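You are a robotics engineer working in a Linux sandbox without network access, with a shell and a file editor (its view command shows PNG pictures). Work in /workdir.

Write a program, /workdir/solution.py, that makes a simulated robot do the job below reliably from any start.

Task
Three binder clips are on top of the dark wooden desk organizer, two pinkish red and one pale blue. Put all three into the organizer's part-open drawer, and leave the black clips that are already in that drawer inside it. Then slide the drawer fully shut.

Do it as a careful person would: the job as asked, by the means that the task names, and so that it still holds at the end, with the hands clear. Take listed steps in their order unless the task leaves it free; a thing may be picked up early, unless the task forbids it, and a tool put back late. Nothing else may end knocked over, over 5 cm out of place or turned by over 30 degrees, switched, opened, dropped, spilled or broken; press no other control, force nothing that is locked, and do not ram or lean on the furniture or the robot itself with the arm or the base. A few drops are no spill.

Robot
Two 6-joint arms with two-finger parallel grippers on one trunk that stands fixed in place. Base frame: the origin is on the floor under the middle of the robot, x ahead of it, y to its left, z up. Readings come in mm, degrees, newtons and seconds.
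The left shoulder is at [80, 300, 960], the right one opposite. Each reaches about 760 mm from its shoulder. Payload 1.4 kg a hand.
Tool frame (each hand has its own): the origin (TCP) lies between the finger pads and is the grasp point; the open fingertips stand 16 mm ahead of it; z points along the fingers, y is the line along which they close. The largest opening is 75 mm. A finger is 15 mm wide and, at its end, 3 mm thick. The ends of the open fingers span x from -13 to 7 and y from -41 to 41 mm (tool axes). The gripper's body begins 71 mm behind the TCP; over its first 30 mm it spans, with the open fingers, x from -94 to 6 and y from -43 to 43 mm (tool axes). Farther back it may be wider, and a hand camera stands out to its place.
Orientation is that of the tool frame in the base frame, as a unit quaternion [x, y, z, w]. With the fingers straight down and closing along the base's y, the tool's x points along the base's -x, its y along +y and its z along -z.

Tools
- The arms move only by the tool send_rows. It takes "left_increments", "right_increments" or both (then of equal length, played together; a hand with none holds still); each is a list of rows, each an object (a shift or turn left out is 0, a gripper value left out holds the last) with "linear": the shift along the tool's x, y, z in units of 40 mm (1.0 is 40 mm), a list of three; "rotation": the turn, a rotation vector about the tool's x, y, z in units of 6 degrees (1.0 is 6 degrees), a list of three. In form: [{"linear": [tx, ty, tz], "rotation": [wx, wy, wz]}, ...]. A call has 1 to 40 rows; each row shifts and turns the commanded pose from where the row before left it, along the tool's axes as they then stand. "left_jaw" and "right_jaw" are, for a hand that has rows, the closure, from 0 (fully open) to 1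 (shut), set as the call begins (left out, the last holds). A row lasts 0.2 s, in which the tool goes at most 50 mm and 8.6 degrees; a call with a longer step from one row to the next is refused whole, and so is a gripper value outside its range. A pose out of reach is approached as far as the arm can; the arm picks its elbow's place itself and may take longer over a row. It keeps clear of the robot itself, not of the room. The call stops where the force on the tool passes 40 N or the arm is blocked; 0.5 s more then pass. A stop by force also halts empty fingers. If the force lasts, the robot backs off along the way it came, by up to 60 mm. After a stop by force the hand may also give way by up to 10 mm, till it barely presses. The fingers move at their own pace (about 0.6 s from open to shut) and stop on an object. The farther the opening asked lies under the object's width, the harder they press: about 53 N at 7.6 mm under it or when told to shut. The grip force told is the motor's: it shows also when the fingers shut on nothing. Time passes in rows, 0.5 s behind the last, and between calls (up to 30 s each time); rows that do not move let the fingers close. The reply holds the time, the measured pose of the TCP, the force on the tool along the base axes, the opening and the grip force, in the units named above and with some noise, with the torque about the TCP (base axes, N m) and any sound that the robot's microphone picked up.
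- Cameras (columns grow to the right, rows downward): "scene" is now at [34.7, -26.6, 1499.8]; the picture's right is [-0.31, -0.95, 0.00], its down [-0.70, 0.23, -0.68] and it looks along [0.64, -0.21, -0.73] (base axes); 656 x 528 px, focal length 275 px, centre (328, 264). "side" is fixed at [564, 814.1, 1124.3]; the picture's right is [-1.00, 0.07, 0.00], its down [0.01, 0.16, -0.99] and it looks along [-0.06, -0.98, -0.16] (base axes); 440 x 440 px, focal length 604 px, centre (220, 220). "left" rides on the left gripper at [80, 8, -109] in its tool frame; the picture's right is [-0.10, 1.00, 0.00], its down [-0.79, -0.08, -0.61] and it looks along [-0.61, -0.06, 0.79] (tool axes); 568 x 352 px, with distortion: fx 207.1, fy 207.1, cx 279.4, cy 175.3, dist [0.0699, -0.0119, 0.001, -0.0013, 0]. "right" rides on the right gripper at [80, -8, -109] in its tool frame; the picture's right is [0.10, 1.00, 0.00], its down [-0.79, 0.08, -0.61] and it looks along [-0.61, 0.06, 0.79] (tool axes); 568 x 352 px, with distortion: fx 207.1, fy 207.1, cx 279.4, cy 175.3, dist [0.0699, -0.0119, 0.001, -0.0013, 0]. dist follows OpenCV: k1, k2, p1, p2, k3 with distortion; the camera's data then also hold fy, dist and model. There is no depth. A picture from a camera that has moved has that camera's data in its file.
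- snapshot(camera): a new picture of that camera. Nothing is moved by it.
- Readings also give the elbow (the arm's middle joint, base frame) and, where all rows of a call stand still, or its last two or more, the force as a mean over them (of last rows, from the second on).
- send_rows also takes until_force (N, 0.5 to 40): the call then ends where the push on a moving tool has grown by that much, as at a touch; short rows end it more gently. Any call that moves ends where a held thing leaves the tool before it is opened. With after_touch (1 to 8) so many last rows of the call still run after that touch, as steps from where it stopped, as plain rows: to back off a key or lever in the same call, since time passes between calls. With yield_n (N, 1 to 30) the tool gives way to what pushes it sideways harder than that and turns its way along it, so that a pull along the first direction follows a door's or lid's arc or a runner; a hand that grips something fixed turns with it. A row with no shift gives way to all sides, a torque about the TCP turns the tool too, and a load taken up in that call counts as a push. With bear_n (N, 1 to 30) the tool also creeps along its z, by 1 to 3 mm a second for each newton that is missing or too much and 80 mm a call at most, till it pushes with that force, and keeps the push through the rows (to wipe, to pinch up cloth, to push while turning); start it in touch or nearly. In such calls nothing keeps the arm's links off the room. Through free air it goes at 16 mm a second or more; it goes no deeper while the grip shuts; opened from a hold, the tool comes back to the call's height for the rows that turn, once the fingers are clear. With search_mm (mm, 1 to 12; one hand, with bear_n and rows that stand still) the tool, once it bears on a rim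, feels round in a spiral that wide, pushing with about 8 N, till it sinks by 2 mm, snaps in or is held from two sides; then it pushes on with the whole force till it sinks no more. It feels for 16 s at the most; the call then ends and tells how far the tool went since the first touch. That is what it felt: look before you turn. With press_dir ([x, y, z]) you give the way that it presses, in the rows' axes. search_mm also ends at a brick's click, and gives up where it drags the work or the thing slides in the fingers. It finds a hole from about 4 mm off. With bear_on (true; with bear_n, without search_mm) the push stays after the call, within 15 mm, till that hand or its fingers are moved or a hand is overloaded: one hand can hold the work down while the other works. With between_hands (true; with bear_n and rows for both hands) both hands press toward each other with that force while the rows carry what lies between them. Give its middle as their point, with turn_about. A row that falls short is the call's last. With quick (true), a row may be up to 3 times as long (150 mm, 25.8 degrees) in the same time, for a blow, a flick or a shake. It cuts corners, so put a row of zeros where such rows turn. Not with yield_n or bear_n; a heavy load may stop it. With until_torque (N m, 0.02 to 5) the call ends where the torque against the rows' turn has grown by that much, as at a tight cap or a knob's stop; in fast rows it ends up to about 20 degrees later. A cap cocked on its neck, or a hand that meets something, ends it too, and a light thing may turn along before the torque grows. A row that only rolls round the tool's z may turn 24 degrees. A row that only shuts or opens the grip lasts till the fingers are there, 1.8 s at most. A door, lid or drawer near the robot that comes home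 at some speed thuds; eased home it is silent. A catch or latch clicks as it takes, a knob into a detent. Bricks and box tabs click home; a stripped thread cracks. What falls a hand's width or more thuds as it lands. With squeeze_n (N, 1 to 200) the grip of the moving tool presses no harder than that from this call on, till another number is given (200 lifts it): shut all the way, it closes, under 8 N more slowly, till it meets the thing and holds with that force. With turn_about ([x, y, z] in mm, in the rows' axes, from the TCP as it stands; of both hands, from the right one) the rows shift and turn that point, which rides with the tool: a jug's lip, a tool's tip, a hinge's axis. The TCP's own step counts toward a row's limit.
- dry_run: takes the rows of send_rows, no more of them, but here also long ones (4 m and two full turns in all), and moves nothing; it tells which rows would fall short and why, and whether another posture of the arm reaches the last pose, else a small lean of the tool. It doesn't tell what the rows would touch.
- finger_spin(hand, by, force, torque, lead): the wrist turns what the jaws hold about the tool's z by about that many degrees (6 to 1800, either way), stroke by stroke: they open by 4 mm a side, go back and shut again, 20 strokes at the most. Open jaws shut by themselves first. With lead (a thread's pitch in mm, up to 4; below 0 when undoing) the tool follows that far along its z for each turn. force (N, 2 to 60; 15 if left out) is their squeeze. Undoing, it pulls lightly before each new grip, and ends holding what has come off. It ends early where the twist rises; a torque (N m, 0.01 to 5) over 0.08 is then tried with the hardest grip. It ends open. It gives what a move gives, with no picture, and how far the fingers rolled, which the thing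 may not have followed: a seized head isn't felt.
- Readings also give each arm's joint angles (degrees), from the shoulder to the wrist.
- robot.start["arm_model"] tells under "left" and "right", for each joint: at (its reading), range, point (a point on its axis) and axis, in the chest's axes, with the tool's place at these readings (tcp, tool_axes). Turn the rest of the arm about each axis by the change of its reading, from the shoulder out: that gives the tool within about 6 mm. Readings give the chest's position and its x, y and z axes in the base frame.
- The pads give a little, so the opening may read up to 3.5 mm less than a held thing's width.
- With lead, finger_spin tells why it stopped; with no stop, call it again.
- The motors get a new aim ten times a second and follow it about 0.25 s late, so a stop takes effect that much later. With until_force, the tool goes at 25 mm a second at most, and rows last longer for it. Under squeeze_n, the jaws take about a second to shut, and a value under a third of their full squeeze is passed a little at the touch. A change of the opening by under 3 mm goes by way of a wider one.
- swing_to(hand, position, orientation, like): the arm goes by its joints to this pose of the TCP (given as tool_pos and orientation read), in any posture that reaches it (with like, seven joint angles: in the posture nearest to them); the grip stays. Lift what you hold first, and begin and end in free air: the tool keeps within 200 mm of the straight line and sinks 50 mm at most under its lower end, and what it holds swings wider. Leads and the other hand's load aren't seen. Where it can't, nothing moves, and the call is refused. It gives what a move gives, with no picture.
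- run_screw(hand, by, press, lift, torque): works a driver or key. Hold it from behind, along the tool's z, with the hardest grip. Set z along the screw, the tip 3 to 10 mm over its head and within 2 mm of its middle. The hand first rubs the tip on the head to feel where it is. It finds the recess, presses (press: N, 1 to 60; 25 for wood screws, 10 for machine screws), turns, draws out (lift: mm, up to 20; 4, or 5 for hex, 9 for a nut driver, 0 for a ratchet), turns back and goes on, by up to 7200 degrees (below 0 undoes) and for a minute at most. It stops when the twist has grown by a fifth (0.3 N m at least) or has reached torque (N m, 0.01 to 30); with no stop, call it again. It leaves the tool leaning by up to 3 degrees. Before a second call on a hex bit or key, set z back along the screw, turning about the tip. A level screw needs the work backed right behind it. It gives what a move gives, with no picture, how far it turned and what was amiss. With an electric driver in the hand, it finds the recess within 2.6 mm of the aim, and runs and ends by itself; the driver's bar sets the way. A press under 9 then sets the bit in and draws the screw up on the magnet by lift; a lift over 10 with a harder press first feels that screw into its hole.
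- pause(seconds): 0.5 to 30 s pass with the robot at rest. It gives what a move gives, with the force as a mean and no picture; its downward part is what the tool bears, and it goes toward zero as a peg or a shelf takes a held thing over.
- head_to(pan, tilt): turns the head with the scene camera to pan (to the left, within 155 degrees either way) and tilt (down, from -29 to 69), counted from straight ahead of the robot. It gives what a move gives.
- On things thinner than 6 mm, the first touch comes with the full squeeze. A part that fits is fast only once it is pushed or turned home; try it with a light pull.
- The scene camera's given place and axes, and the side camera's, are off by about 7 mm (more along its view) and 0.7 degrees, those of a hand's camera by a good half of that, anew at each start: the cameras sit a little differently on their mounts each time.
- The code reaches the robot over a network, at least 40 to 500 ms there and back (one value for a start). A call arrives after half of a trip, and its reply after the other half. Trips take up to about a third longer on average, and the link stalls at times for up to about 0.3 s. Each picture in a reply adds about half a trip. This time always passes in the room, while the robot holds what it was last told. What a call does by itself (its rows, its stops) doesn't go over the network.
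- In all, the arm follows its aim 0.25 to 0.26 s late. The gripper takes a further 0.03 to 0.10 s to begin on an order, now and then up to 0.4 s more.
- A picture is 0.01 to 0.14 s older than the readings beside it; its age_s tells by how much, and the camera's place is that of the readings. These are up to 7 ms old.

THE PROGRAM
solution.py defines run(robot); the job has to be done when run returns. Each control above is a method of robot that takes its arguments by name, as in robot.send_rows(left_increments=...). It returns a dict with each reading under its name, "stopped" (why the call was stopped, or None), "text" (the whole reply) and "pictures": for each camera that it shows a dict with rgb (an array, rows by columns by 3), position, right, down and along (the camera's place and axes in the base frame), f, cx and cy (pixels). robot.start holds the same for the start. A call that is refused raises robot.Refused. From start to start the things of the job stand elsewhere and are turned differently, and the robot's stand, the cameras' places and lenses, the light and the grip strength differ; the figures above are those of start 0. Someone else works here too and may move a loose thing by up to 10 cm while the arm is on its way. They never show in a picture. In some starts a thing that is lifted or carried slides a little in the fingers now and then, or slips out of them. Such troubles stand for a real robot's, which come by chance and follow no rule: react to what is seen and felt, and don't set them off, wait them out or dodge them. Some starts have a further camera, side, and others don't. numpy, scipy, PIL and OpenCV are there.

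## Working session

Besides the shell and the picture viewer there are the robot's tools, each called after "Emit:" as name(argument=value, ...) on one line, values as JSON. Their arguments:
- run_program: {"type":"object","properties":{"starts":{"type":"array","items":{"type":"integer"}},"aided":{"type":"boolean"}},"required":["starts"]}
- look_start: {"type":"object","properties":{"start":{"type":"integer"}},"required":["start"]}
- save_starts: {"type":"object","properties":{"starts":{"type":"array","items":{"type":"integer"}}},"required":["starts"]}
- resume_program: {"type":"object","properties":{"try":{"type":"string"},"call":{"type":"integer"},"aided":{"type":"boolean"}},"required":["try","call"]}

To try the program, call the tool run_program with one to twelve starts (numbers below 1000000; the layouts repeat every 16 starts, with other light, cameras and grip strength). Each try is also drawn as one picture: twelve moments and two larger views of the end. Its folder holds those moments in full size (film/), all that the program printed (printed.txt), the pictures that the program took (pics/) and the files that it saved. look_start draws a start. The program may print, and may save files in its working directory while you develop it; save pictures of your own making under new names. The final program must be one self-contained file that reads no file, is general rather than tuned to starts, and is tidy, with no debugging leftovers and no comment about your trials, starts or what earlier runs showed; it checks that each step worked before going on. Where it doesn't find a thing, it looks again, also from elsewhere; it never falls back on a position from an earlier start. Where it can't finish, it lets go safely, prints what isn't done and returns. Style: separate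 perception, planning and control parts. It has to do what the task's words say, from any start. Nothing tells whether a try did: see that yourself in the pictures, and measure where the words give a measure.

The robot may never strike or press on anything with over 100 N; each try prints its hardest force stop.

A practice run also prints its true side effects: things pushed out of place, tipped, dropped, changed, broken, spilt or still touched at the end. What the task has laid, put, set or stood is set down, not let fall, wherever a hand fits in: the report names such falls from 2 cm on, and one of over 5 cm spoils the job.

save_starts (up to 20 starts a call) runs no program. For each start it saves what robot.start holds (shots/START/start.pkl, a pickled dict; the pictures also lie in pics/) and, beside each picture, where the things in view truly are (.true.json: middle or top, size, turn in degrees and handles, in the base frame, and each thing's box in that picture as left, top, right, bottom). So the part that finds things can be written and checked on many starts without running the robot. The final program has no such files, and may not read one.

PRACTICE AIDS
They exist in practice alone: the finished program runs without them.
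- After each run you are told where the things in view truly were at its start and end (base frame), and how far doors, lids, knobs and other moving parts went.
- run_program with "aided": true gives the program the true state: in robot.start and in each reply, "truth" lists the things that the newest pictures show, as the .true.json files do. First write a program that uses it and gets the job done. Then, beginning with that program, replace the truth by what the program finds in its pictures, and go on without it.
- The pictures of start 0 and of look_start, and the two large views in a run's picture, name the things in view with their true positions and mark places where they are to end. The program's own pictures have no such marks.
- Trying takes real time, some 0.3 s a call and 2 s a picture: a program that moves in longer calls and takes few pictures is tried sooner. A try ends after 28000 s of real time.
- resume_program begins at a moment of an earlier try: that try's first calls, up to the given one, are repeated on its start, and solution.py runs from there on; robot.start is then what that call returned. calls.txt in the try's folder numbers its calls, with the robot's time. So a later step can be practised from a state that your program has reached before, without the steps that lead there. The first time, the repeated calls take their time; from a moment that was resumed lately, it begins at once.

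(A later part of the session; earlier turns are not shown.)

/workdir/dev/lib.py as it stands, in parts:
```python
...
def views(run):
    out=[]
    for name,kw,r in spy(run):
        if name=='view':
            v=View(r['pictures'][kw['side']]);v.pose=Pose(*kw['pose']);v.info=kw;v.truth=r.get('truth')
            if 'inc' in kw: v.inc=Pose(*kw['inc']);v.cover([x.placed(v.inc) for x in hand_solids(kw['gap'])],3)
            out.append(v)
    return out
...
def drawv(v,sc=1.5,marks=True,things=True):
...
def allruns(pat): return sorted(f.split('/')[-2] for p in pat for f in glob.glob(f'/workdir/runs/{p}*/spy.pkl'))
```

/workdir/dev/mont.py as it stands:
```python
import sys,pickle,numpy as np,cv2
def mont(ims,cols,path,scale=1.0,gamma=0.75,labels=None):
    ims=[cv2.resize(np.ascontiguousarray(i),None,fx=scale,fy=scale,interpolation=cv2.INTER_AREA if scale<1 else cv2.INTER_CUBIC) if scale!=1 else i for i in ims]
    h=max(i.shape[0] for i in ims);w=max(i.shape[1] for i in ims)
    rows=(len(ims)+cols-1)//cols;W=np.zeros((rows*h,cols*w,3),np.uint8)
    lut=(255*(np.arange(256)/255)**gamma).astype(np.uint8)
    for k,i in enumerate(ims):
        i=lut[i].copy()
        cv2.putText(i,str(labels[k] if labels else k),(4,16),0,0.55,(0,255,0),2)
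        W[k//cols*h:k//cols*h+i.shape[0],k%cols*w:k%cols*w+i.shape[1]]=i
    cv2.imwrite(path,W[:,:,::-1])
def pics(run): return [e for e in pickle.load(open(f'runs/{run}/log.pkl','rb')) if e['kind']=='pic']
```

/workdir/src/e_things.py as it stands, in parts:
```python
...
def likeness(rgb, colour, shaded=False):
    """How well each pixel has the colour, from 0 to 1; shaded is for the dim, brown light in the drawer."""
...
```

Emit:
run_program(starts=[48,50,51,54,57,58,59,60,61,63,68,69], aided=true)

```text
start 48: the program ran to its end; ended at 421 s after 82 calls; force stops 0; side effects: none; picture: runs/013_start48/film.png
truly, at the start (base frame, mm): binder clip middle [618.0, 109.0, 858.0], turned -2.0 degrees; clip drawer top [568.0, -171.0, 766.0], turned -92.0 degrees; binder clip middle [673.0, 59.0, 858.0], turned -47.0 degrees; binder clip middle [587.0, 21.0, 858.0], turned -131.0 degrees; clip drawer middle [539.0, -170.0, 782.0], slid to 80.0 (shut 0.0, open 110.0); glasses case lid middle [607.0, -127.0, 870.0], turned to -0.0 degrees (shut 0.0, open 100.0); binder clip middle [563.0, -81.0, 784.0], turned -90.0 degrees; glasses case middle [607.0, -127.0, 850.0], turned -88.0 degrees; binder clip middle [560.0, -201.0, 784.0], turned -10.0 degrees; binder clip middle [582.0, -141.0, 784.0], turned -50.0 degrees; stamp drawer middle [627.0, 128.0, 782.0], slid to 0.0 (shut 0.0, open 110.0); binder clip middle [579.0, -261.0, 784.0], turned 30.0 degrees
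truly, at the end (base frame, mm): binder clip middle [621.0, -118.0, 784.0], turned -8.0 degrees; clip drawer top [648.0, -173.0, 766.0], turned -91.0 degrees; binder clip middle [609.0, -72.0, 784.0], turned -1.0 degrees; binder clip middle [614.0, -243.0, 784.0], turned 176.0 degrees; clip drawer middle [619.0, -172.0, 782.0], slid to 0.0 (shut 0.0, open 110.0); staple remover middle [641.0, -457.0, 800.0], turned -160.0 degrees
truly, parts that move: clip drawer slides from 0 (shut) to 110 (open) mm: 80 at the start, -0 to 80 on the way, 0 at the end; glasses case lid turns from 0 (shut) to 100 (open) degrees: -0 at the start, -0 to -0 on the way, -0 at the end; stamp drawer slides from 0 (shut) to 110 (open) mm: 0 at the start, 0 to 0 on the way, 0 at the end; writing board slides from 0 (shut) to 300 (open) mm: 0 at the start, 0 to 0 on the way, 0 at the end
Done: the three clips are in the drawer and it is shut.

start 50: the program ran to its end; ended at 414 s after 78 calls; force stops 0; side effects: none; picture: runs/013_start50/film.png
truly, at the start (base frame, mm): binder clip middle [698.0, 284.0, 858.0], turned -138.0 degrees; clip drawer top [568.0, -121.0, 766.0], turned -92.0 degrees; binder clip middle [618.0, 220.0, 858.0], turned 175.0 degrees; binder clip middle [681.0, 151.0, 858.0], turned 37.0 degrees; clip drawer middle [539.0, -120.0, 782.0], slid to 80.0 (shut 0.0, open 110.0); glasses case lid middle [607.0, -77.0, 870.0], turned to -0.0 degrees (shut 0.0, open 100.0); binder clip middle [560.0, -151.0, 784.0], turned -10.0 degrees; glasses case middle [607.0, -77.0, 850.0], turned -88.0 degrees; binder clip middle [563.0, -31.0, 784.0], turned -90.0 degrees; binder clip middle [582.0, -91.0, 784.0], turned -50.0 degrees; binder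 clip middle [579.0, -211.0, 784.0], turned 30.0 degrees
truly, at the end (base frame, mm): binder clip middle [621.0, -108.0, 784.0], turned -100.0 degrees; clip drawer top [648.0, -123.0, 766.0], turned -91.0 degrees; binder clip middle [628.0, -68.0, 784.0], turned 177.0 degrees; binder clip middle [613.0, -26.0, 784.0], turned 85.0 degrees; clip drawer middle [619.0, -122.0, 782.0], slid to 0.0 (shut 0.0, open 110.0); staple remover middle [641.0, -407.0, 800.0], turned -160.0 degrees
truly, parts that move: clip drawer slides from 0 (shut) to 110 (open) mm: 80 at the start, -0 to 80 on the way, 0 at the end; glasses case lid turns from 0 (shut) to 100 (open) degrees: -0 at the start, -0 to -0 on the way, -0 at the end; stamp drawer slides from 0 (shut) to 110 (open) mm: 0 at the start, 0 to 0 on the way, 0 at the end; writing board slides from 0 (shut) to 300 (open) mm: 0 at the start, 0 to 0 on the way, 0 at the end; berry box wall-side flap turns from -88 (shut) to 175 (open) degrees: 22 at the start, 22 to 22 on the way, 22 at the end; berry box rear flap turns from -88 (shut) to 175 (open) degrees: -0 at the start, -0 to -0 on the way, -0 at the end
Done: the three clips are in the drawer and it is shut.

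start 51: the program ran to its end; ended at 590 s after 89 calls; force stops 0; side effects: none; picture: runs/013_start51/film.png
truly, at the start (base frame, mm): binder clip middle [713.0, 90.0, 858.0], turned -140.0 degrees; clip drawer top [568.0, -171.0, 766.0], turned -92.0 degrees; binder clip middle [633.0, 17.0, 858.0], turned 9.0 degrees; binder clip middle [640.0, 85.0, 858.0], turned -166.0 degrees; clip drawer middle [539.0, -170.0, 782.0], slid to 80.0 (shut 0.0, open 110.0); glasses case lid middle [607.0, -127.0, 870.0], turned to -0.0 degrees (shut 0.0, open 100.0); binder clip middle [563.0, -81.0, 784.0], turned -90.0 degrees; glasses case middle [607.0, -127.0, 850.0], turned -88.0 degrees; binder clip middle [560.0, -201.0, 784.0], turned -10.0 degrees; binder clip middle [582.0, -141.0, 784.0], turned -50.0 degrees; stamp drawer middle [627.0, 128.0, 782.0], slid to 0.0 (shut 0.0, open 110.0); binder clip middle [579.0, -261.0, 784.0], turned 30.0 degrees
truly, at the end (base frame, mm): binder clip middle [713.0, 90.0, 858.0], turned -141.0 degrees; clip drawer top [568.0, -171.0, 766.0], turned -92.0 degrees; binder clip middle [527.0, -245.0, 784.0], turned -5.0 degrees; binder clip middle [640.0, 85.0, 858.0], turned -166.0 degrees; clip drawer middle [539.0, -170.0, 782.0], slid to 80.0 (shut 0.0, open 110.0); binder clip middle [579.0, -261.0, 784.0], turned 30.0 degrees; binder clip middle [560.0, -201.0, 784.0], turned -10.0 degrees; staple remover middle [641.0, -457.0, 800.0], turned -160.0 degrees; glasses case lid middle [607.0, -127.0, 870.0], turned to -0.0 degrees (shut 0.0, open 100.0)
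truly, parts that move: clip drawer slides from 0 (shut) to 110 (open) mm: 80 at the start, 80 to 80 on the way, 80 at the end; glasses case lid turns from 0 (shut) to 100 (open) degrees: -0 at the start, -0 to -0 on the way, -0 at the end; stamp drawer slides from 0 (shut) to 110 (open) mm: 0 at the start, 0 to 0 on the way, 0 at the end
Trying again: a clip is not where it was seen.
Trying again: a clip is not where it was seen.
Trying again: a clip is not where it was seen.
Trying again: a clip is not where it was seen.
Trying again: a clip is not where it was seen.
Trying again: a clip is not where it was seen.
Trying again: a clip is not where it was seen.
Trying again: a clip is not where it was seen.
Trying again: a clip is not where it was seen.
Not done, as a clip is not where it was seen: 1 of the 3 clips are in the drawer, and it is not shut.

start 54: the program ran to its end; ended at 448 s after 90 calls; force stops 0; side effects: none; picture: runs/013_start54/film.png
truly, at the start (base frame, mm): binder clip middle [657.0, 305.0, 858.0], turned -172.0 degrees; clip drawer top [568.0, -121.0, 766.0], turned -92.0 degrees; binder clip middle [614.0, 51.0, 858.0], turned 155.0 degrees; binder clip middle [708.0, 123.0, 858.0], turned 175.0 degrees; clip drawer middle [539.0, -120.0, 782.0], slid to 80.0 (shut 0.0, open 110.0); glasses case lid middle [607.0, -77.0, 870.0], turned to -0.0 degrees (shut 0.0, open 100.0); binder clip middle [560.0, -151.0, 784.0], turned -10.0 degrees; glasses case middle [607.0, -77.0, 850.0], turned -88.0 degrees; binder clip middle [563.0, -31.0, 784.0], turned -90.0 degrees; binder clip middle [582.0, -91.0, 784.0], turned -50.0 degrees; binder clip middle [579.0, -211.0, 784.0], turned 30.0 degrees
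truly, at the end (base frame, mm): binder clip middle [632.0, -117.0, 784.0], turned 165.0 degrees; binder clip middle [612.0, -73.0, 784.0], turned 175.0 degrees; binder clip middle [604.0, -206.0, 784.0], turned -178.0 degrees; clip drawer middle [619.0, -122.0, 782.0], slid to 0.0 (shut 0.0, open 110.0); staple remover middle [641.0, -407.0, 800.0], turned -160.0 degrees
truly, parts that move: clip drawer slides from 0 (shut) to 110 (open) mm: 80 at the start, -0 to 80 on the way, 0 at the end; glasses case lid turns from 0 (shut) to 100 (open) degrees: -0 at the start, -0 to -0 on the way, -0 at the end; stamp drawer slides from 0 (shut) to 110 (open) mm: 0 at the start, 0 to 0 on the way, 0 at the end; writing board slides from 0 (shut) to 300 (open) mm: 0 at the start, 0 to 0 on the way, 0 at the end; berry box wall-side flap turns from -88 (shut) to 175 (open) degrees: 22 at the start, 22 to 22 on the way, 22 at the end
Done: the three clips are in the drawer and it is shut.

start 57: the program ran to its end; ended at 490 s after 97 calls; force stops 0; side effects: none; picture: runs/013_start57/film.png
truly, at the start (base frame, mm): binder clip middle [718.0, 168.0, 858.0], turned -109.0 degrees; clip drawer top [568.0, -171.0, 766.0], turned -92.0 degrees; binder clip middle [705.0, 80.0, 858.0], turned -49.0 degrees; binder clip middle [623.0, 13.0, 858.0], turned 121.0 degrees; clip drawer middle [539.0, -170.0, 782.0], slid to 80.0 (shut 0.0, open 110.0); glasses case lid middle [607.0, -127.0, 870.0], turned to -0.0 degrees (shut 0.0, open 100.0); binder clip middle [560.0, -201.0, 784.0], turned -10.0 degrees; glasses case middle [607.0, -127.0, 850.0], turned -88.0 degrees; binder clip middle [563.0, -81.0, 784.0], turned -90.0 degrees; binder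 clip middle [582.0, -141.0, 784.0], turned -50.0 degrees; binder clip middle [579.0, -261.0, 784.0], turned 30.0 degrees; stamp drawer middle [627.0, 128.0, 782.0], slid to 0.0 (shut 0.0, open 110.0)
truly, at the end (base frame, mm): binder clip middle [615.0, -133.0, 784.0], turned -98.0 degrees; binder clip middle [605.0, -176.0, 784.0], turned -94.0 degrees; binder clip middle [617.0, -270.0, 784.0], turned 85.0 degrees; clip drawer middle [619.0, -172.0, 782.0], slid to 0.0 (shut 0.0, open 110.0); staple remover middle [641.0, -457.0, 800.0], turned -160.0 degrees
truly, parts that move: clip drawer slides from 0 (shut) to 110 (open) mm: 80 at the start, -0 to 80 on the way, 0 at the end; glasses case lid turns from 0 (shut) to 100 (open) degrees: -0 at the start, -0 to -0 on the way, -0 at the end; stamp drawer slides from 0 (shut) to 110 (open) mm: 0 at the start, 0 to 0 on the way, 0 at the end; berry box wall-side flap turns from -88 (shut) to 175 (open) degrees: 22 at the start, 22 to 22 on the way, 22 at the end; berry box rear flap turns from -88 (shut) to 175 (open) degrees: -0 at the start, -0 to -0 on the way, -0 at the end; writing board slides from 0 (shut) to 300 (open) mm: 0 at the start, 0 to 0 on the way, 0 at the end
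Done: the three clips are in the drawer and it is shut.

start 58: the program ran to its end; ended at 534 s after 108 calls; force stops 0; side effects: none; picture: runs/013_start58/film.png
truly, at the start (base frame, mm): binder clip middle [718.0, 227.0, 858.0], turned -158.0 degrees; clip drawer top [568.0, -171.0, 766.0], turned -92.0 degrees; binder clip middle [648.0, 231.0, 858.0], turned 178.0 degrees; binder clip middle [695.0, 84.0, 858.0], turned -28.0 degrees; clip drawer middle [539.0, -170.0, 782.0], slid to 80.0 (shut 0.0, open 110.0); glasses case lid middle [607.0, -127.0, 870.0], turned to -0.0 degrees (shut 0.0, open 100.0); glasses case middle [607.0, -127.0, 850.0], turned -88.0 degrees; binder clip middle [563.0, -81.0, 784.0], turned -90.0 degrees; binder clip middle [560.0, -201.0, 784.0], turned -10.0 degrees; binder clip middle [582.0, -141.0, 784.0], turned -50.0 degrees; binder clip middle [579.0, -261.0, 784.0], turned 30.0 degrees; stamp drawer middle [627.0, 128.0, 782.0], slid to 0.0 (shut 0.0, open 110.0)
truly, at the end (base frame, mm): binder clip middle [603.0, -172.0, 784.0], turned 88.0 degrees; binder clip middle [608.0, -263.0, 784.0], turned 93.0 degrees; binder clip middle [614.0, -123.0, 784.0], turned -19.0 degrees; clip drawer middle [619.0, -172.0, 782.0], slid to 0.0 (shut 0.0, open 110.0); staple remover middle [641.0, -457.0, 800.0], turned -160.0 degrees; glasses case lid middle [607.0, -127.0, 870.0], turned to -0.0 degrees (shut 0.0, open 100.0)
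truly, parts that move: clip drawer slides from 0 (shut) to 110 (open) mm: 80 at the start, -0 to 80 on the way, 0 at the end; glasses case lid turns from 0 (shut) to 100 (open) degrees: -0 at the start, -0 to -0 on the way, -0 at the end; stamp drawer slides from 0 (shut) to 110 (open) mm: 0 at the start, 0 to 0 on the way, 0 at the end; berry box wall-side flap turns from -88 (shut) to 175 (open) degrees: 22 at the start, 22 to 22 on the way, 22 at the end; writing board slides from 0 (shut) to 300 (open) mm: 0 at the start, 0 to 0 on the way, 0 at the end; berry box rear flap turns from -88 (shut) to 175 (open) degrees: -0 at the start, -0 to -0 on the way, -0 at the end
Done: the three clips are in the drawer and it is shut.

start 59: the program ran to its end; ended at 549 s after 110 calls; force stops 0; side effects: none; picture: runs/013_start59/film.png
truly, at the start (base frame, mm): binder clip middle [708.0, 230.0, 858.0], turned 92.0 degrees; clip drawer top [568.0, -121.0, 766.0], turned -92.0 degrees; binder clip middle [667.0, 281.0, 858.0], turned -95.0 degrees; binder clip middle [672.0, 124.0, 858.0], turned -47.0 degrees; clip drawer middle [539.0, -120.0, 782.0], slid to 80.0 (shut 0.0, open 110.0); binder clip middle [579.0, -211.0, 784.0], turned 30.0 degrees; binder clip middle [560.0, -151.0, 784.0], turned -10.0 degrees; staple remover middle [641.0, -407.0, 800.0], turned -160.0 degrees; binder clip middle [582.0, -91.0, 784.0], turned -50.0 degrees; composition book middle [665.0, -375.0, 770.0], turned -91.0 degrees; spiral notebook middle [660.0, -392.0, 756.0], turned -88.0 degrees; glasses case lid middle [607.0, -77.0, 870.0], turned to -0.0 degrees (shut 0.0, open 100.0); glasses case middle [607.0, -77.0, 850.0], turned -88.0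 degrees; binder clip middle [563.0, -31.0, 784.0], turned -90.0 degrees; pen middle [731.0, -358.0, 849.0], turned -107.0 degrees; pencil middle [736.0, -325.0, 853.0], turned -83.0 degrees
truly, at the end (base frame, mm): binder clip middle [607.0, -24.0, 784.0], turned 86.0 degrees; clip drawer top [648.0, -123.0, 766.0], turned -91.0 degrees; binder clip middle [617.0, -78.0, 784.0], turned -92.0 degrees; binder clip middle [613.0, -221.0, 784.0], turned -1.0 degrees; clip drawer middle [619.0, -122.0, 782.0], slid to 0.0 (shut 0.0, open 110.0); staple remover middle [641.0, -407.0, 800.0], turned -160.0 degrees
truly, parts that move: clip drawer slides from 0 (shut) to 110 (open) mm: 80 at the start, -0 to 80 on the way, 0 at the end; glasses case lid turns from 0 (shut) to 100 (open) degrees: -0 at the start, -0 to -0 on the way, -0 at the end; stamp drawer slides from 0 (shut) to 110 (open) mm: 0 at the start, 0 to 0 on the way, 0 at the end; berry box wall-side flap turns from -88 (shut) to 175 (open) degrees: 22 at the start, 22 to 22 on the way, 22 at the end; berry box rear flap turns from -88 (shut) to 175 (open) degrees: -0 at the start, -0 to -0 on the way, -0 at the end; writing board slides from 0 (shut) to 300 (open) mm: 0 at the start, 0 to 0 on the way, 0 at the end
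Trying again: a clip is not where it was seen.
Trying again: a clip is not where it was seen.
Done: the three clips are in the drawer and it is shut.

start 60: the program ran to its end; ended at 428 s after 77 calls; force stops 0; side effects: none; picture: runs/013_start60/film.png
truly, at the start (base frame, mm): binder clip middle [578.0, 182.0, 858.0], turned -102.0 degrees; clip drawer top [568.0, -171.0, 766.0], turned -92.0 degrees; binder clip middle [615.0, 74.0, 858.0], turned 77.0 degrees; binder clip middle [608.0, 7.0, 858.0], turned -50.0 degrees; clip drawer middle [539.0, -170.0, 782.0], slid to 80.0 (shut 0.0, open 110.0); glasses case lid middle [607.0, -127.0, 870.0], turned to -0.0 degrees (shut 0.0, open 100.0); glasses case middle [607.0, -127.0, 850.0], turned -88.0 degrees; binder clip middle [563.0, -81.0, 784.0], turned -90.0 degrees; binder clip middle [560.0, -201.0, 784.0], turned -10.0 degrees; binder clip middle [582.0, -141.0, 784.0], turned -50.0 degrees; binder clip middle [579.0, -261.0, 784.0], turned 30.0 degrees; stamp drawer middle [627.0, 128.0, 782.0], slid to 0.0 (shut 0.0, open 110.0)
truly, at the end (base frame, mm): binder clip middle [623.0, -124.0, 784.0], turned -108.0 degrees; binder clip middle [616.0, -74.0, 784.0], turned 82.0 degrees; binder clip middle [607.0, -261.0, 784.0], turned -96.0 degrees; clip drawer middle [619.0, -172.0, 782.0], slid to 0.0 (shut 0.0, open 110.0); staple remover middle [641.0, -457.0, 800.0], turned -160.0 degrees; glasses case lid middle [607.0, -127.0, 870.0], turned to -0.0 degrees (shut 0.0, open 100.0)
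truly, parts that move: clip drawer slides from 0 (shut) to 110 (open) mm: 80 at the start, -0 to 80.5 on the way, 0 at the end; glasses case lid turns from 0 (shut) to 100 (open) degrees: -0 at the start, -0 to -0 on the way, -0 at the end; stamp drawer slides from 0 (shut) to 110 (open) mm: 0 at the start, 0 to 0 on the way, 0 at the end; writing board slides from 0 (shut) to 300 (open) mm: 0 at the start, 0 to 0 on the way, 0 at the end
Done: the three clips are in the drawer and it is shut.

start 61: the program ran to its end; ended at 642 s after 91 calls; force stops 0; side effects: none; picture: runs/013_start61/film.png
truly, at the start (base frame, mm): binder clip middle [692.0, 118.0, 858.0], turned -163.0 degrees; clip drawer top [568.0, -171.0, 766.0], turned -92.0 degrees; binder clip middle [591.0, 107.0, 858.0], turned -147.0 degrees; binder clip middle [665.0, 56.0, 858.0], turned 2.0 degrees; clip drawer middle [539.0, -170.0, 782.0], slid to 80.0 (shut 0.0, open 110.0); glasses case lid middle [607.0, -127.0, 870.0], turned to -0.0 degrees (shut 0.0, open 100.0); glasses case middle [607.0, -127.0, 850.0], turned -88.0 degrees; binder clip middle [563.0, -81.0, 784.0], turned -90.0 degrees; binder clip middle [560.0, -201.0, 784.0], turned -10.0 degrees; binder clip middle [582.0, -141.0, 784.0], turned -50.0 degrees; binder clip middle [579.0, -261.0, 784.0], turned 30.0 degrees
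truly, at the end (base frame, mm): binder clip middle [692.0, 118.0, 858.0], turned -163.0 degrees; clip drawer top [568.0, -171.0, 766.0], turned -91.0 degrees; binder clip middle [533.0, -264.0, 784.0], turned 178.0 degrees; binder clip middle [665.0, 56.0, 858.0], turned 2.0 degrees; clip drawer middle [539.0, -170.0, 782.0], slid to 80.2 (shut 0.0, open 110.0); binder clip middle [579.0, -261.0, 784.0], turned 30.0 degrees; binder clip middle [561.0, -201.0, 784.0], turned -10.0 degrees; staple remover middle [641.0, -457.0, 800.0], turned -160.0 degrees; glasses case lid middle [608.0, -127.0, 870.0], turned to -0.0 degrees (shut 0.0, open 100.0)
truly, parts that move: clip drawer slides from 0 (shut) to 110 (open) mm: 80 at the start, 80 to 80.2 on the way, 80.2 at the end; glasses case lid turns from 0 (shut) to 100 (open) degrees: -0 at the start, -0 to -0 on the way, -0 at the end; stamp drawer slides from 0 (shut) to 110 (open) mm: 0 at the start, 0 to 0 on the way, 0 at the end
Trying again: a clip is not where it was seen.
Trying again: a clip is not where it was seen.
Trying again: a clip is not where it was seen.
Trying again: a clip is not where it was seen.
Trying again: a clip is not where it was seen.
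Trying again: a clip is not where it was seen.
Trying again: a clip is not where it was seen.
Trying again: a clip is not where it was seen.
Trying again: a clip is not where it was seen.
Not done, as a clip is not where it was seen: 1 of the 3 clips are in the drawer, and it is not shut.

start 63: the program ran to its end; ended at 411 s after 77 calls; force stops 0; side effects: none; picture: runs/013_start63/film.png
truly, at the start (base frame, mm): binder clip middle [716.0, 254.0, 858.0], turned 35.0 degrees; clip drawer top [568.0, -121.0, 766.0], turned -92.0 degrees; binder clip middle [590.0, 62.0, 858.0], turned 99.0 degrees; binder clip middle [687.0, 159.0, 858.0], turned 109.0 degrees; clip drawer middle [539.0, -120.0, 782.0], slid to 80.0 (shut 0.0, open 110.0); binder clip middle [579.0, -211.0, 784.0], turned 30.0 degrees; binder clip middle [560.0, -151.0, 784.0], turned -10.0 degrees; staple remover middle [641.0, -407.0, 800.0], turned -160.0 degrees; composition book middle [665.0, -375.0, 770.0], turned -91.0 degrees; binder clip middle [582.0, -91.0, 784.0], turned -50.0 degrees; spiral notebook middle [660.0, -392.0, 756.0], turned -88.0 degrees; glasses case lid middle [607.0, -77.0, 870.0], turned to -0.0 degrees (shut 0.0, open 100.0); glasses case middle [607.0, -77.0, 850.0], turned -88.0 degrees; binder clip middle [563.0, -31.0, 784.0], turned -90.0 degrees; pen middle [731.0, -358.0, 849.0], turned -107.0 degrees; pencil middle [736.0, -325.0, 853.0], turned -83.0 degrees
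truly, at the end (base frame, mm): binder clip middle [603.0, -24.0, 784.0], turned 71.0 degrees; clip drawer top [648.0, -123.0, 766.0], turned -91.0 degrees; binder clip middle [615.0, -221.0, 784.0], turned 92.0 degrees; binder clip middle [622.0, -73.0, 784.0], turned 88.0 degrees; clip drawer middle [619.0, -122.0, 782.0], slid to 0.0 (shut 0.0, open 110.0); staple remover middle [641.0, -407.0, 800.0], turned -160.0 degrees
truly, parts that move: clip drawer slides from 0 (shut) to 110 (open) mm: 80 at the start, -0 to 80.8 on the way, 0 at the end; glasses case lid turns from 0 (shut) to 100 (open) degrees: -0 at the start, -0 to -0 on the way, -0 at the end; stamp drawer slides from 0 (shut) to 110 (open) mm: 0 at the start, 0 to 0 on the way, 0 at the end; writing board slides from 0 (shut) to 300 (open) mm: 0 at the start, 0 to 0 on the way, 0 at the end; berry box wall-side flap turns from -88 (shut) to 175 (open) degrees: 22 at the start, 22 to 22 on the way, 22 at the end; berry box rear flap turns from -88 (shut) to 175 (open) degrees: -0 at the start, -0 to -0 on the way, -0 at the end
Done: the three clips are in the drawer and it is shut.

start 68: the program ran to its end; ended at 554 s after 111 calls; force stops 0; side effects: none; picture: runs/013_start68/film.png
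truly, at the start (base frame, mm): binder clip middle [629.0, 80.0, 858.0], turned -54.0 degrees; clip drawer top [618.0, -171.0, 766.0], turned -92.0 degrees; binder clip middle [745.0, 218.0, 858.0], turned -149.0 degrees; binder clip middle [702.0, 64.0, 858.0], turned -104.0 degrees; clip drawer middle [589.0, -170.0, 782.0], slid to 80.0 (shut 0.0, open 110.0); glasses case lid middle [657.0, -127.0, 870.0], turned to -0.0 degrees (shut 0.0, open 100.0); binder clip middle [610.0, -201.0, 784.0], turned -10.0 degrees; glasses case middle [657.0, -127.0, 850.0], turned -88.0 degrees; binder clip middle [613.0, -81.0, 784.0], turned -90.0 degrees; binder clip middle [632.0, -141.0, 784.0], turned -50.0 degrees; binder clip middle [629.0, -261.0, 784.0], turned 30.0 degrees
truly, at the end (base frame, mm): binder clip middle [662.0, -248.0, 784.0], turned -95.0 degrees; binder clip middle [657.0, -118.0, 784.0], turned -176.0 degrees; binder clip middle [663.0, -157.0, 784.0], turned 175.0 degrees; clip drawer middle [669.0, -172.0, 782.0], slid to 0.0 (shut 0.0, open 110.0)
truly, parts that move: clip drawer slides from 0 (shut) to 110 (open) mm: 80 at the start, -0 to 80 on the way, 0 at the end; glasses case lid turns from 0 (shut) to 100 (open) degrees: -0 at the start, -0 to -0 on the way, -0 at the end; stamp drawer slides from 0 (shut) to 110 (open) mm: 0 at the start, 0 to 0 on the way, 0 at the end; writing board slides from 0 (shut) to 300 (open) mm: 0 at the start, 0 to 0 on the way, 0 at the end; berry box wall-side flap turns from -88 (shut) to 175 (open) degrees: 22 at the start, 22 to 22 on the way, 22 at the end; berry box rear flap turns from -88 (shut) to 175 (open) degrees: -0 at the start, -0 to -0 on the way, -0 at the end
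Done: the three clips are in the drawer and it is shut.

start 69: the program ran to its end; ended at 555 s after 111 calls; force stops 0; side effects: none; picture: runs/013_start69/film.png
truly, at the start (base frame, mm): binder clip middle [668.0, 134.0, 858.0], turned -175.0 degrees; clip drawer top [568.0, -221.0, 766.0], turned -92.0 degrees; binder clip middle [583.0, 33.0, 858.0], turned -96.0 degrees; binder clip middle [723.0, 84.0, 858.0], turned 144.0 degrees; clip drawer middle [539.0, -220.0, 782.0], slid to 80.0 (shut 0.0, open 110.0); glasses case lid middle [607.0, -177.0, 870.0], turned to -0.0 degrees (shut 0.0, open 100.0); binder clip middle [563.0, -131.0, 784.0], turned -90.0 degrees; glasses case middle [607.0, -177.0, 850.0], turned -88.0 degrees; binder clip middle [560.0, -251.0, 784.0], turned -10.0 degrees; binder clip middle [582.0, -191.0, 784.0], turned -50.0 degrees
truly, at the end (base frame, mm): binder clip middle [611.0, -313.0, 784.0], turned 88.0 degrees; binder clip middle [614.0, -200.0, 784.0], turned -95.0 degrees; binder clip middle [605.0, -151.0, 784.0], turned 88.0 degrees; clip drawer middle [619.0, -222.0, 782.0], slid to 0.0 (shut 0.0, open 110.0); glasses case lid middle [608.0, -176.0, 870.0], turned to -0.0 degrees (shut 0.0, open 100.0); glasses case middle [608.0, -176.0, 850.0], turned -88.0 degrees; staple remover middle [641.0, -507.0, 800.0], turned -160.0 degrees
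truly, parts that move: clip drawer slides from 0 (shut) to 110 (open) mm: 80 at the start, -0 to 80 on the way, 0 at the end; glasses case lid turns from 0 (shut) to 100 (open) degrees: -0 at the start, -0 to -0 on the way, -0 at the end; stamp drawer slides from 0 (shut) to 110 (open) mm: 0 at the start, 0 to 0 on the way, 0 at the end; berry box wall-side flap turns from -88 (shut) to 175 (open) degrees: 22 at the start, 22 to 22 on the way, 22 at the end; writing board slides from 0 (shut) to 300 (open) mm: 0 at the start, 0 to 0 on the way, 0 at the end
Done: the three clips are in the drawer and it is shut.
```

```bash
cd /workdir; for s in 51 61; do grep -v "^   go\|^  open" runs/013_start$s/trace.txt | cut -c1-190 | awk '/PLAN/{n++} n>=2' | head -16; echo; done; grep -B4 -A1 "TROUBLE" runs/013_start59/trace.txt | grep -v "^   go\|^  open" | cut -c1-160
```

```text
PLAN right red[-20 107   0] y14 d1.8 (1, 19.0, 32, 10, 0.8) [-29.3 103.6  34. ] h19 t63 3.3 -> [-117.7 -135.7  -29.4] h-3 t45 5.5 18s
V8 right [-28.4 101.3  95.2] h19 t63 sup 0.75/72 op 80.7 corr [ 0.4 -1.6 -1.5] 
     | red[ 54 113   0] y40 d2.7
  TROUBLE in stow_clips a clip is not where it was seen
V9 right [-36.7  97.1 150.1] h19 t62 sup 0.93/40 op 80.7 corr [ 0.1 -0.9 -0.3] 
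     | 
  freed
V10 right [-236.3 -150.2  149.8] h-0 t20 sup 0.80/279 op 80.6 corr [-0.4  0.7 -0.4] 
     | red[-20 107   0] y12 d3.1, red[ 54 113   0] y40 d2.7, bla[ -94 -180  -74] y172 d3.0, bla[ -72 -121  -74] y130 d2.0, bla[ -72 -241  -74] y30 d2.1, bla[-96 -61 -74] y88 d3.8
SCENE gre[ -48 -105    0] y94 d5.2, red[ 54 113   0] y40 d2.7, bla[ -72 -241  -74] y30 d2.1, bla[ -72 -121  -74] y130 d2.0, bla[ -94 -180  -74] y172 d3.0, bla[-96 -61 -74] y88 d3.8, blu[-120
PLAN right red[-20 107   0] y12 d3.1 (1, 19.0, 32, 10, 0.8) [-29.6 104.3  34. ] h17 t63 3.4 -> [-117.6 -135.7  -29.4] h-3 t45 5.6 20s
V11 right [-28.1 104.4  97.9] h17 t63 sup 0.77/71 op 80.6 corr [ 0.1 -0.7 -0.9] 
     | red[ 55 114   0] y40 d2.6
  TROUBLE in stow_clips a clip is not where it was seen
V12 right [-35.4 100.7 157.4] h17 t63 sup 0.97/29 op 80.6 corr [ 0.5 -0.4  0.5] 
     | 

PLAN right red[ 5 82  0] y3 d2.2 (1, 19.0, 32, 10, 0.8) [-5.  80.3 33.5] h8 t65 3.7 -> [-117.5 -135.7  -29. ] h-3 t45 6.1 20s
V8 right [-5.9 81.3 92.2] h8 t65 sup 0.84/62 op 81.0 corr [-0.1 -1.5 -2.9] 
     | 
  TROUBLE in stow_clips a clip is not where it was seen
V9 right [ -4.2  82.4 157.4] h8 t65 sup 0.29/14 op 81.0 corr [-0.   0.   0.1] 
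     | 
  freed
V10 right [-236.1 -149.   145.9] h-1 t19 sup 0.79/285 op 81.4 corr [ 1.   0.1 -1.8] 
     | red[ 4 81  0] y1 d3.0, bla[ -66 -120  -74] y134 d2.2, bla[ -94 -181  -74] y-4 d3.1, bla[-95 -60 -74] y88 d3.3, bla[ -68 -247  -74] y32 d2.2, bla[ -94 -244  -74] y-7 d4.3
SCENE gre[ -45 -107    0] y90 d5.1, red[ 32 142   0] y20 d2.4, bla[ -68 -247  -74] y32 d2.2, bla[ -66 -120  -74] y134 d2.2, bla[-95 -60 -74] y88 d3.3, bla[ -94 -181  -74] y-4 d3.1, blu[-130 
PLAN right red[ 4 81  0] y1 d3.0 (1, 19.0, 32, 10, 0.8) [-5.9 79.5 33.5] h6 t65 3.8 -> [-117.9 -135.7  -29. ] h-3 t45 6.1 24s
V11 right [-5.5 80.4 94.6] h7 t65 sup 0.82/61 op 81.4 corr [ 0.2 -1.3 -1.6] 
     | 
  TROUBLE in stow_clips a clip is not where it was seen
V12 right [ -5.9  80.3 154. ] h7 t65 sup 0.00/15 op 81.4 corr [-0.   0.1  0.1] 
     | 

V3 left [ -1.8 259.  100.2] h-12 t43 sup 0.78/60 op 80.2 corr [ 0.2 -0.7  0.1] 
     | red[ 49 204   0] y92 d1.8, red[14 97  0] y132 d3.0
  TROUBLE in stow_clips a clip is not where it was seen
--
V7 left [  0.2 258.1 100.2] h-15 t43 sup 0.78/58 op 80.4 corr [-0.  -0.3 -0.3] 
     | red[ 49 205   0] y91 d1.7, red[13 97  0] y130 d2.2
  TROUBLE in stow_clips a clip is not where it was seen
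```

```bash
cd /workdir && cat > dev/multi.py <<'E'
import sys; sys.path.insert(0,'/workdir/dev')
from lib import *
# multi.py run:k run:k ... [things] [marks] [like=colour]
a=[x.split(':') for x in sys.argv[1:] if ':' in x];ims=[];like=[x[5:] for x in sys.argv if x.startswith('like=')]
for r,k in a:
    run=[f for f in allruns(['']) if f.endswith('start'+r)][-1];v=views(run)[int(k)]
    ims.append(drawv(v,1.0,marks='marks' in sys.argv,things='things' in sys.argv)[::-1,::-1])
    if like: ims.append(np.dstack([v.likeness(like[0])*255]*3).astype(np.uint8)[::-1,::-1])
mont(ims,3 if len(ims) in (3,5,6,9) else 2,'/workdir/v/a.png',labels=[':'.join(x) for x in a for _ in range(1+len(like))])
E
python3 dev/multi.py 51:8 61:8 59:3
```

```text
(no output)
```

View /workdir/v/a.png

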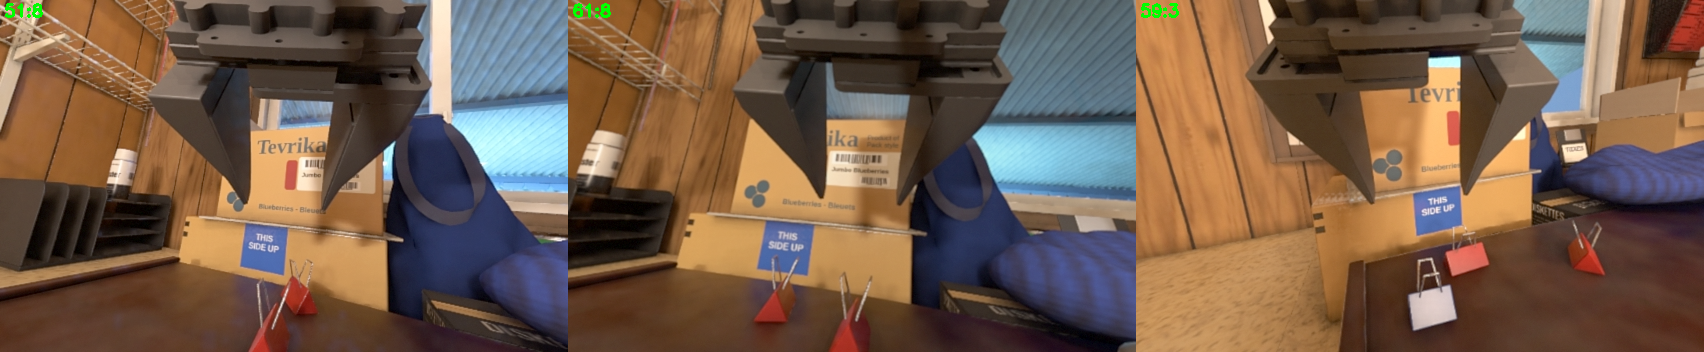

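```bash
cd /workdir; ls; wc -l src/*.py; cat mk.sh
```

```text
dev
mk.sh
pics
runs
shots
solution.py
src
start0
v
  179 src/a_geometry.py
  140 src/b_models.py
   65 src/b_zlinkage.py
  248 src/c_vision.py
  140 src/d_sight.py
  327 src/e_things.py
  322 src/f_planning.py
  152 src/g_control.py
  232 src/h_job.py
 1805 total
cd /workdir; cat src/*.py dev/spy.py > solution.py; python3 -c "import ast;ast.parse(open('solution.py').read())"
```

```bash
cd /workdir; cat src/h_job.py
```

```text
# ======================================================================================
# The job
# ======================================================================================

HEAD_LOOKS = [(0, 48), (-15, 52), (15, 44), (0, 38)]
# A hand's viewpoints: place, heading and tilt. The first of each shows much of the organizer.
VIEWPOINTS = {"left": [((-170, 170, 160), 0, 20), ((-120, 140, 110), -20, 28), ((-130, 260, 100), 5, 25),
                       ((-150, -20, 80), -60, 15)],
              "right": [((-235, -150, 150), 0, 20), ((-150, -170, 70), 60, 15), ((-130, -150, 60), -50, 15),
                        ((-130, -100, 130), 25, 20)]}
MOST_TROUBLES = 10
SHUT = 1.0


class Job:
    def __init__(self, robot):
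        self.robot = robot
        self.arms = {side: Arm(robot, side) for side in ("left", "right")}
        self.scene, self.hands, self.active = None, {}, None

    def find_scene(self):
        for arm in self.arms.values():
            arm.withdraw()
        for pan, tilt in HEAD_LOOKS:
            self.robot.head_to(pan=pan, tilt=tilt)
            view = View(self.robot.snapshot(camera="scene")["pictures"]["scene"])
            organizer, opening, support = find_organizer(view)
            if support > 0.5:
                self.scene = Scene(organizer, opening)
                self.scene.hat = find_hat(view, self.scene.top())
                self.scene.update(view, ON_TOP)
                self.hands = {side: Hand(arm, self.scene) for side, arm in self.arms.items()}
                return
        raise Trouble("the organizer was not found")

    def use(self, side):
        """The hand, once the other one is out of its way."""
        if self.active not in (None, self.hands[side]):
            self.active.rest()
        self.active = self.hands[side]
        return self.active

    def view_from(self, side, number):
        hand = self.use(side)
        place, heading, tilt = VIEWPOINTS[side][number]
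        hand.move(hand.planner.within_reach(Pose(place, tool_axes(heading, tilt))))
        self.scene.update(hand.look(), EVERYTHING if side == "right" else ON_TOP)

    def survey(self):
        for side, number in (("right", 0), ("right", 1), ("left", 0)):
            self.view_from(side, number)

    def search(self):
        """Looks from one place after another till all clips are accounted for."""
        for side in sorted(self.hands, key=lambda side: self.hands[side] is not self.active):
            for number in range(len(VIEWPOINTS[side])):
                if not self.scene.all_found():
                    self.view_from(side, number)

    def hover(self, hand, clip, grasp):
        """Brings the open hand over the clip; gives the grasp that suits the clip as it is seen from there."""
        for _ in range(3):
            hand.open(grasp.gap)
            hand.move(grasp.tool, short=60)
            view = hand.look()
            if clip not in self.scene.update(view, ON_TOP) and self.scene.presence(view, clip, hidden=0) < 0.6:
                self.scene.forget(clip)
                raise Trouble("a clip is not where it was seen")
            grasps = hand.planner.grasps(clip, self.scene.obstacles(clip), near=grasp.tool)
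            if not grasps:
                raise Trouble("a clip can't be grasped as it lies now")
            before, grasp = grasp, min(grasps, key=lambda other: other.cost + (other.hold != grasp.hold))
            if before.tool.way_to(grasp.tool) < 60:
                break
        hand.open(grasp.gap)
        return grasp

    def close_in(self, hand, clip, tool):
        """Stops just short of the tool's pose; gives that pose corrected by where the clip is from there."""
        for _ in range(3):
            hand.move(tool, short=22.5)
            view = hand.look()
            seen = fit_clip(view, clip, (7, 7, 5, 2, 2, 5))
            if seen is None:
                if self.scene.presence(view, clip) < 0.3:
                    self.scene.forget(clip)
                    raise Trouble("a clip is no longer where it was seen")
                break
            shift = seen.middle - clip.middle
            clip.pose, tool = seen.pose, tool.shifted(shift)
            if np.linalg.norm(shift) < 7:
                break
        return tool

    def pick(self, hand, clip, grasp):
        hand.arrive(self.close_in(hand, clip, self.hover(hand, clip, grasp).tool))
        self.scene.forget(clip)
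        self.scene.untouched = False
        if not hand.grip():
            raise Trouble("the fingers missed a clip")
        hand.load = as_held(hand.pose, clip)

    def setting_near(self, hand, spots, wish):
        poses, _ = hand.planner.settings(hand.load, hand.arm.gap + RELEASE_PLAY, spots, self.scene.obstacles(),
                                         lambda tools: wish.way_to(tools) / 60)
        if not len(poses):
            raise Trouble("there is no room to set the clip down")
        return poses[0]

    def lower(self, hand, spots, setting):
        """Brings the held clip down on one of the spots, near the setting unless something is in the way."""
        for _ in range(3):
            setting = self.setting_near(hand, spots, setting)
            hand.move(setting, short=75)
            self.scene.update(hand.look(), EVERYTHING if spots[0, 2] == FLOOR_Z else ON_TOP)
            setting = self.setting_near(hand, spots, setting)
            hand.move(setting, short=30)
            load = hand.load
            hand.look()
            if np.linalg.norm(hand.load.middle - load.middle) > 3:
                setting = self.setting_near(hand, spots, setting)
            if hand.arrive(setting):
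                return
            hand.rise(60)
            spots = spots[np.linalg.norm((spots - setting(hand.load.middle))[:, :2], axis=1) > 20]
        raise Trouble("something keeps the clip from coming down")

    def set_down(self, hand, spots, setting):
        self.lower(hand, spots, setting)
        clip = at_rest(hand.pose, hand.load, spots[0, 2])
        self.scene.things.append(clip)
        hand.open(hand.arm.gap + RELEASE_PLAY)
        hand.rise(90, but=clip)
        self.scene.update(hand.look(), COLOURED)

    def free_hand(self):
        """After a trouble: sets down what the hand in use still holds and lifts it off the work."""
        hand = self.active
        if hand.load and hand.arm.gap > EMPTY_GAP:
            self.set_down(hand, self.scene.top_spots(), hand.pose)
        else:
            hand.open(max(hand.arm.gap, 30))
            hand.rise(60)
            self.scene.update(hand.look(), COLOURED)

    def stow_clips(self):
        """Returns once pictures of the drawer and the top agree that all clips are in the drawer."""
        for _ in range(9):
            self.search()
            if not self.scene.outside():
                for number in (1, 2):
                    self.view_from("right", number)
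                self.search()
            if not self.scene.outside():
                if self.scene.all_found():
                    return
                raise Trouble("a clip is not to be found")
            planners = {side: hand.planner for side, hand in self.hands.items()}
            transfer = choose_transfer(self.scene, planners, self.scene.outside())
            hand = self.use(transfer.side)
            self.pick(hand, transfer.clip, transfer.grasp)
            self.set_down(hand, transfer.spots, transfer.setting)
        raise Trouble("the clips don't get into the drawer")

    def push_drawer(self, hand, tool, stride):
        """Pushes the drawer's face with the shut fingers till the tool is at the pose."""
        hand.follow(hand.pose.path_to(tool, stride))
        self.scene.slide_drawer(max(FRONT_X - hand.pose(finger_tips(0))[:, 0].max(), 0), 5)

    def shut_drawer(self):
        hand = self.use("right")
        for beyond in (10, 14, 18):
            home = hand.planner.push()
            hand.open(0)
            hand.move(home.shifted((-self.scene.opening - 25, 0, 0)))
            hand.look()
            if self.scene.opening > 20:
                self.push_drawer(hand, home.shifted((-7, 0, 0)), 4)
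                hand.look()
            self.push_drawer(hand, home.shifted((beyond, 0, 0)), 0.5)
            hand.follow(hand.pose.path_to(home.shifted((-40, 0, 0)), 10))
            self.view_from("right", 0)
            if self.scene.opening < SHUT:
                return
        raise Trouble("the drawer doesn't go fully shut")

    def persist(self, step):
        """Repeats the step after a trouble, a few times."""
        for troubles in range(MOST_TROUBLES):
            try:
                if troubles:
                    self.free_hand()
                return step()
            except (Trouble, self.robot.Refused) as trouble:
                if troubles == MOST_TROUBLES - 1:
                    raise
                print(f"Trying again: {trouble}.")

    def do(self):
        self.find_scene()
        for step in (self.survey, self.stow_clips, self.shut_drawer):
            self.persist(step)
        self.active.rest()

    def give_up(self):
        """Lets go safely and takes the hand off the work, as far as that can be done."""
        if self.active:
            for step in (self.free_hand, self.active.rest):
                try:
                    step()
                except (Trouble, self.robot.Refused) as trouble:
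                    print(f"While letting go: {trouble}.")

    def left_undone(self):
        if self.scene is None:
            return "no clip was moved and the drawer was not shut"
        stowed = sum(self.scene.in_drawer(clip) for kind in COLOURED for clip in self.scene.believed(kind))
        state = "shut" if self.scene.opening < SHUT else "not shut"
        return f"{stowed} of the 3 clips are in the drawer, and it is {state}"


def run(robot):
    job = Job(robot)
    try:
        job.do()
    except (Trouble, robot.Refused) as trouble:
        job.give_up()
        print(f"Not done, as {trouble}: {job.left_undone()}.")
    else:
        print("Done: the three clips are in the drawer and it is shut.")
```

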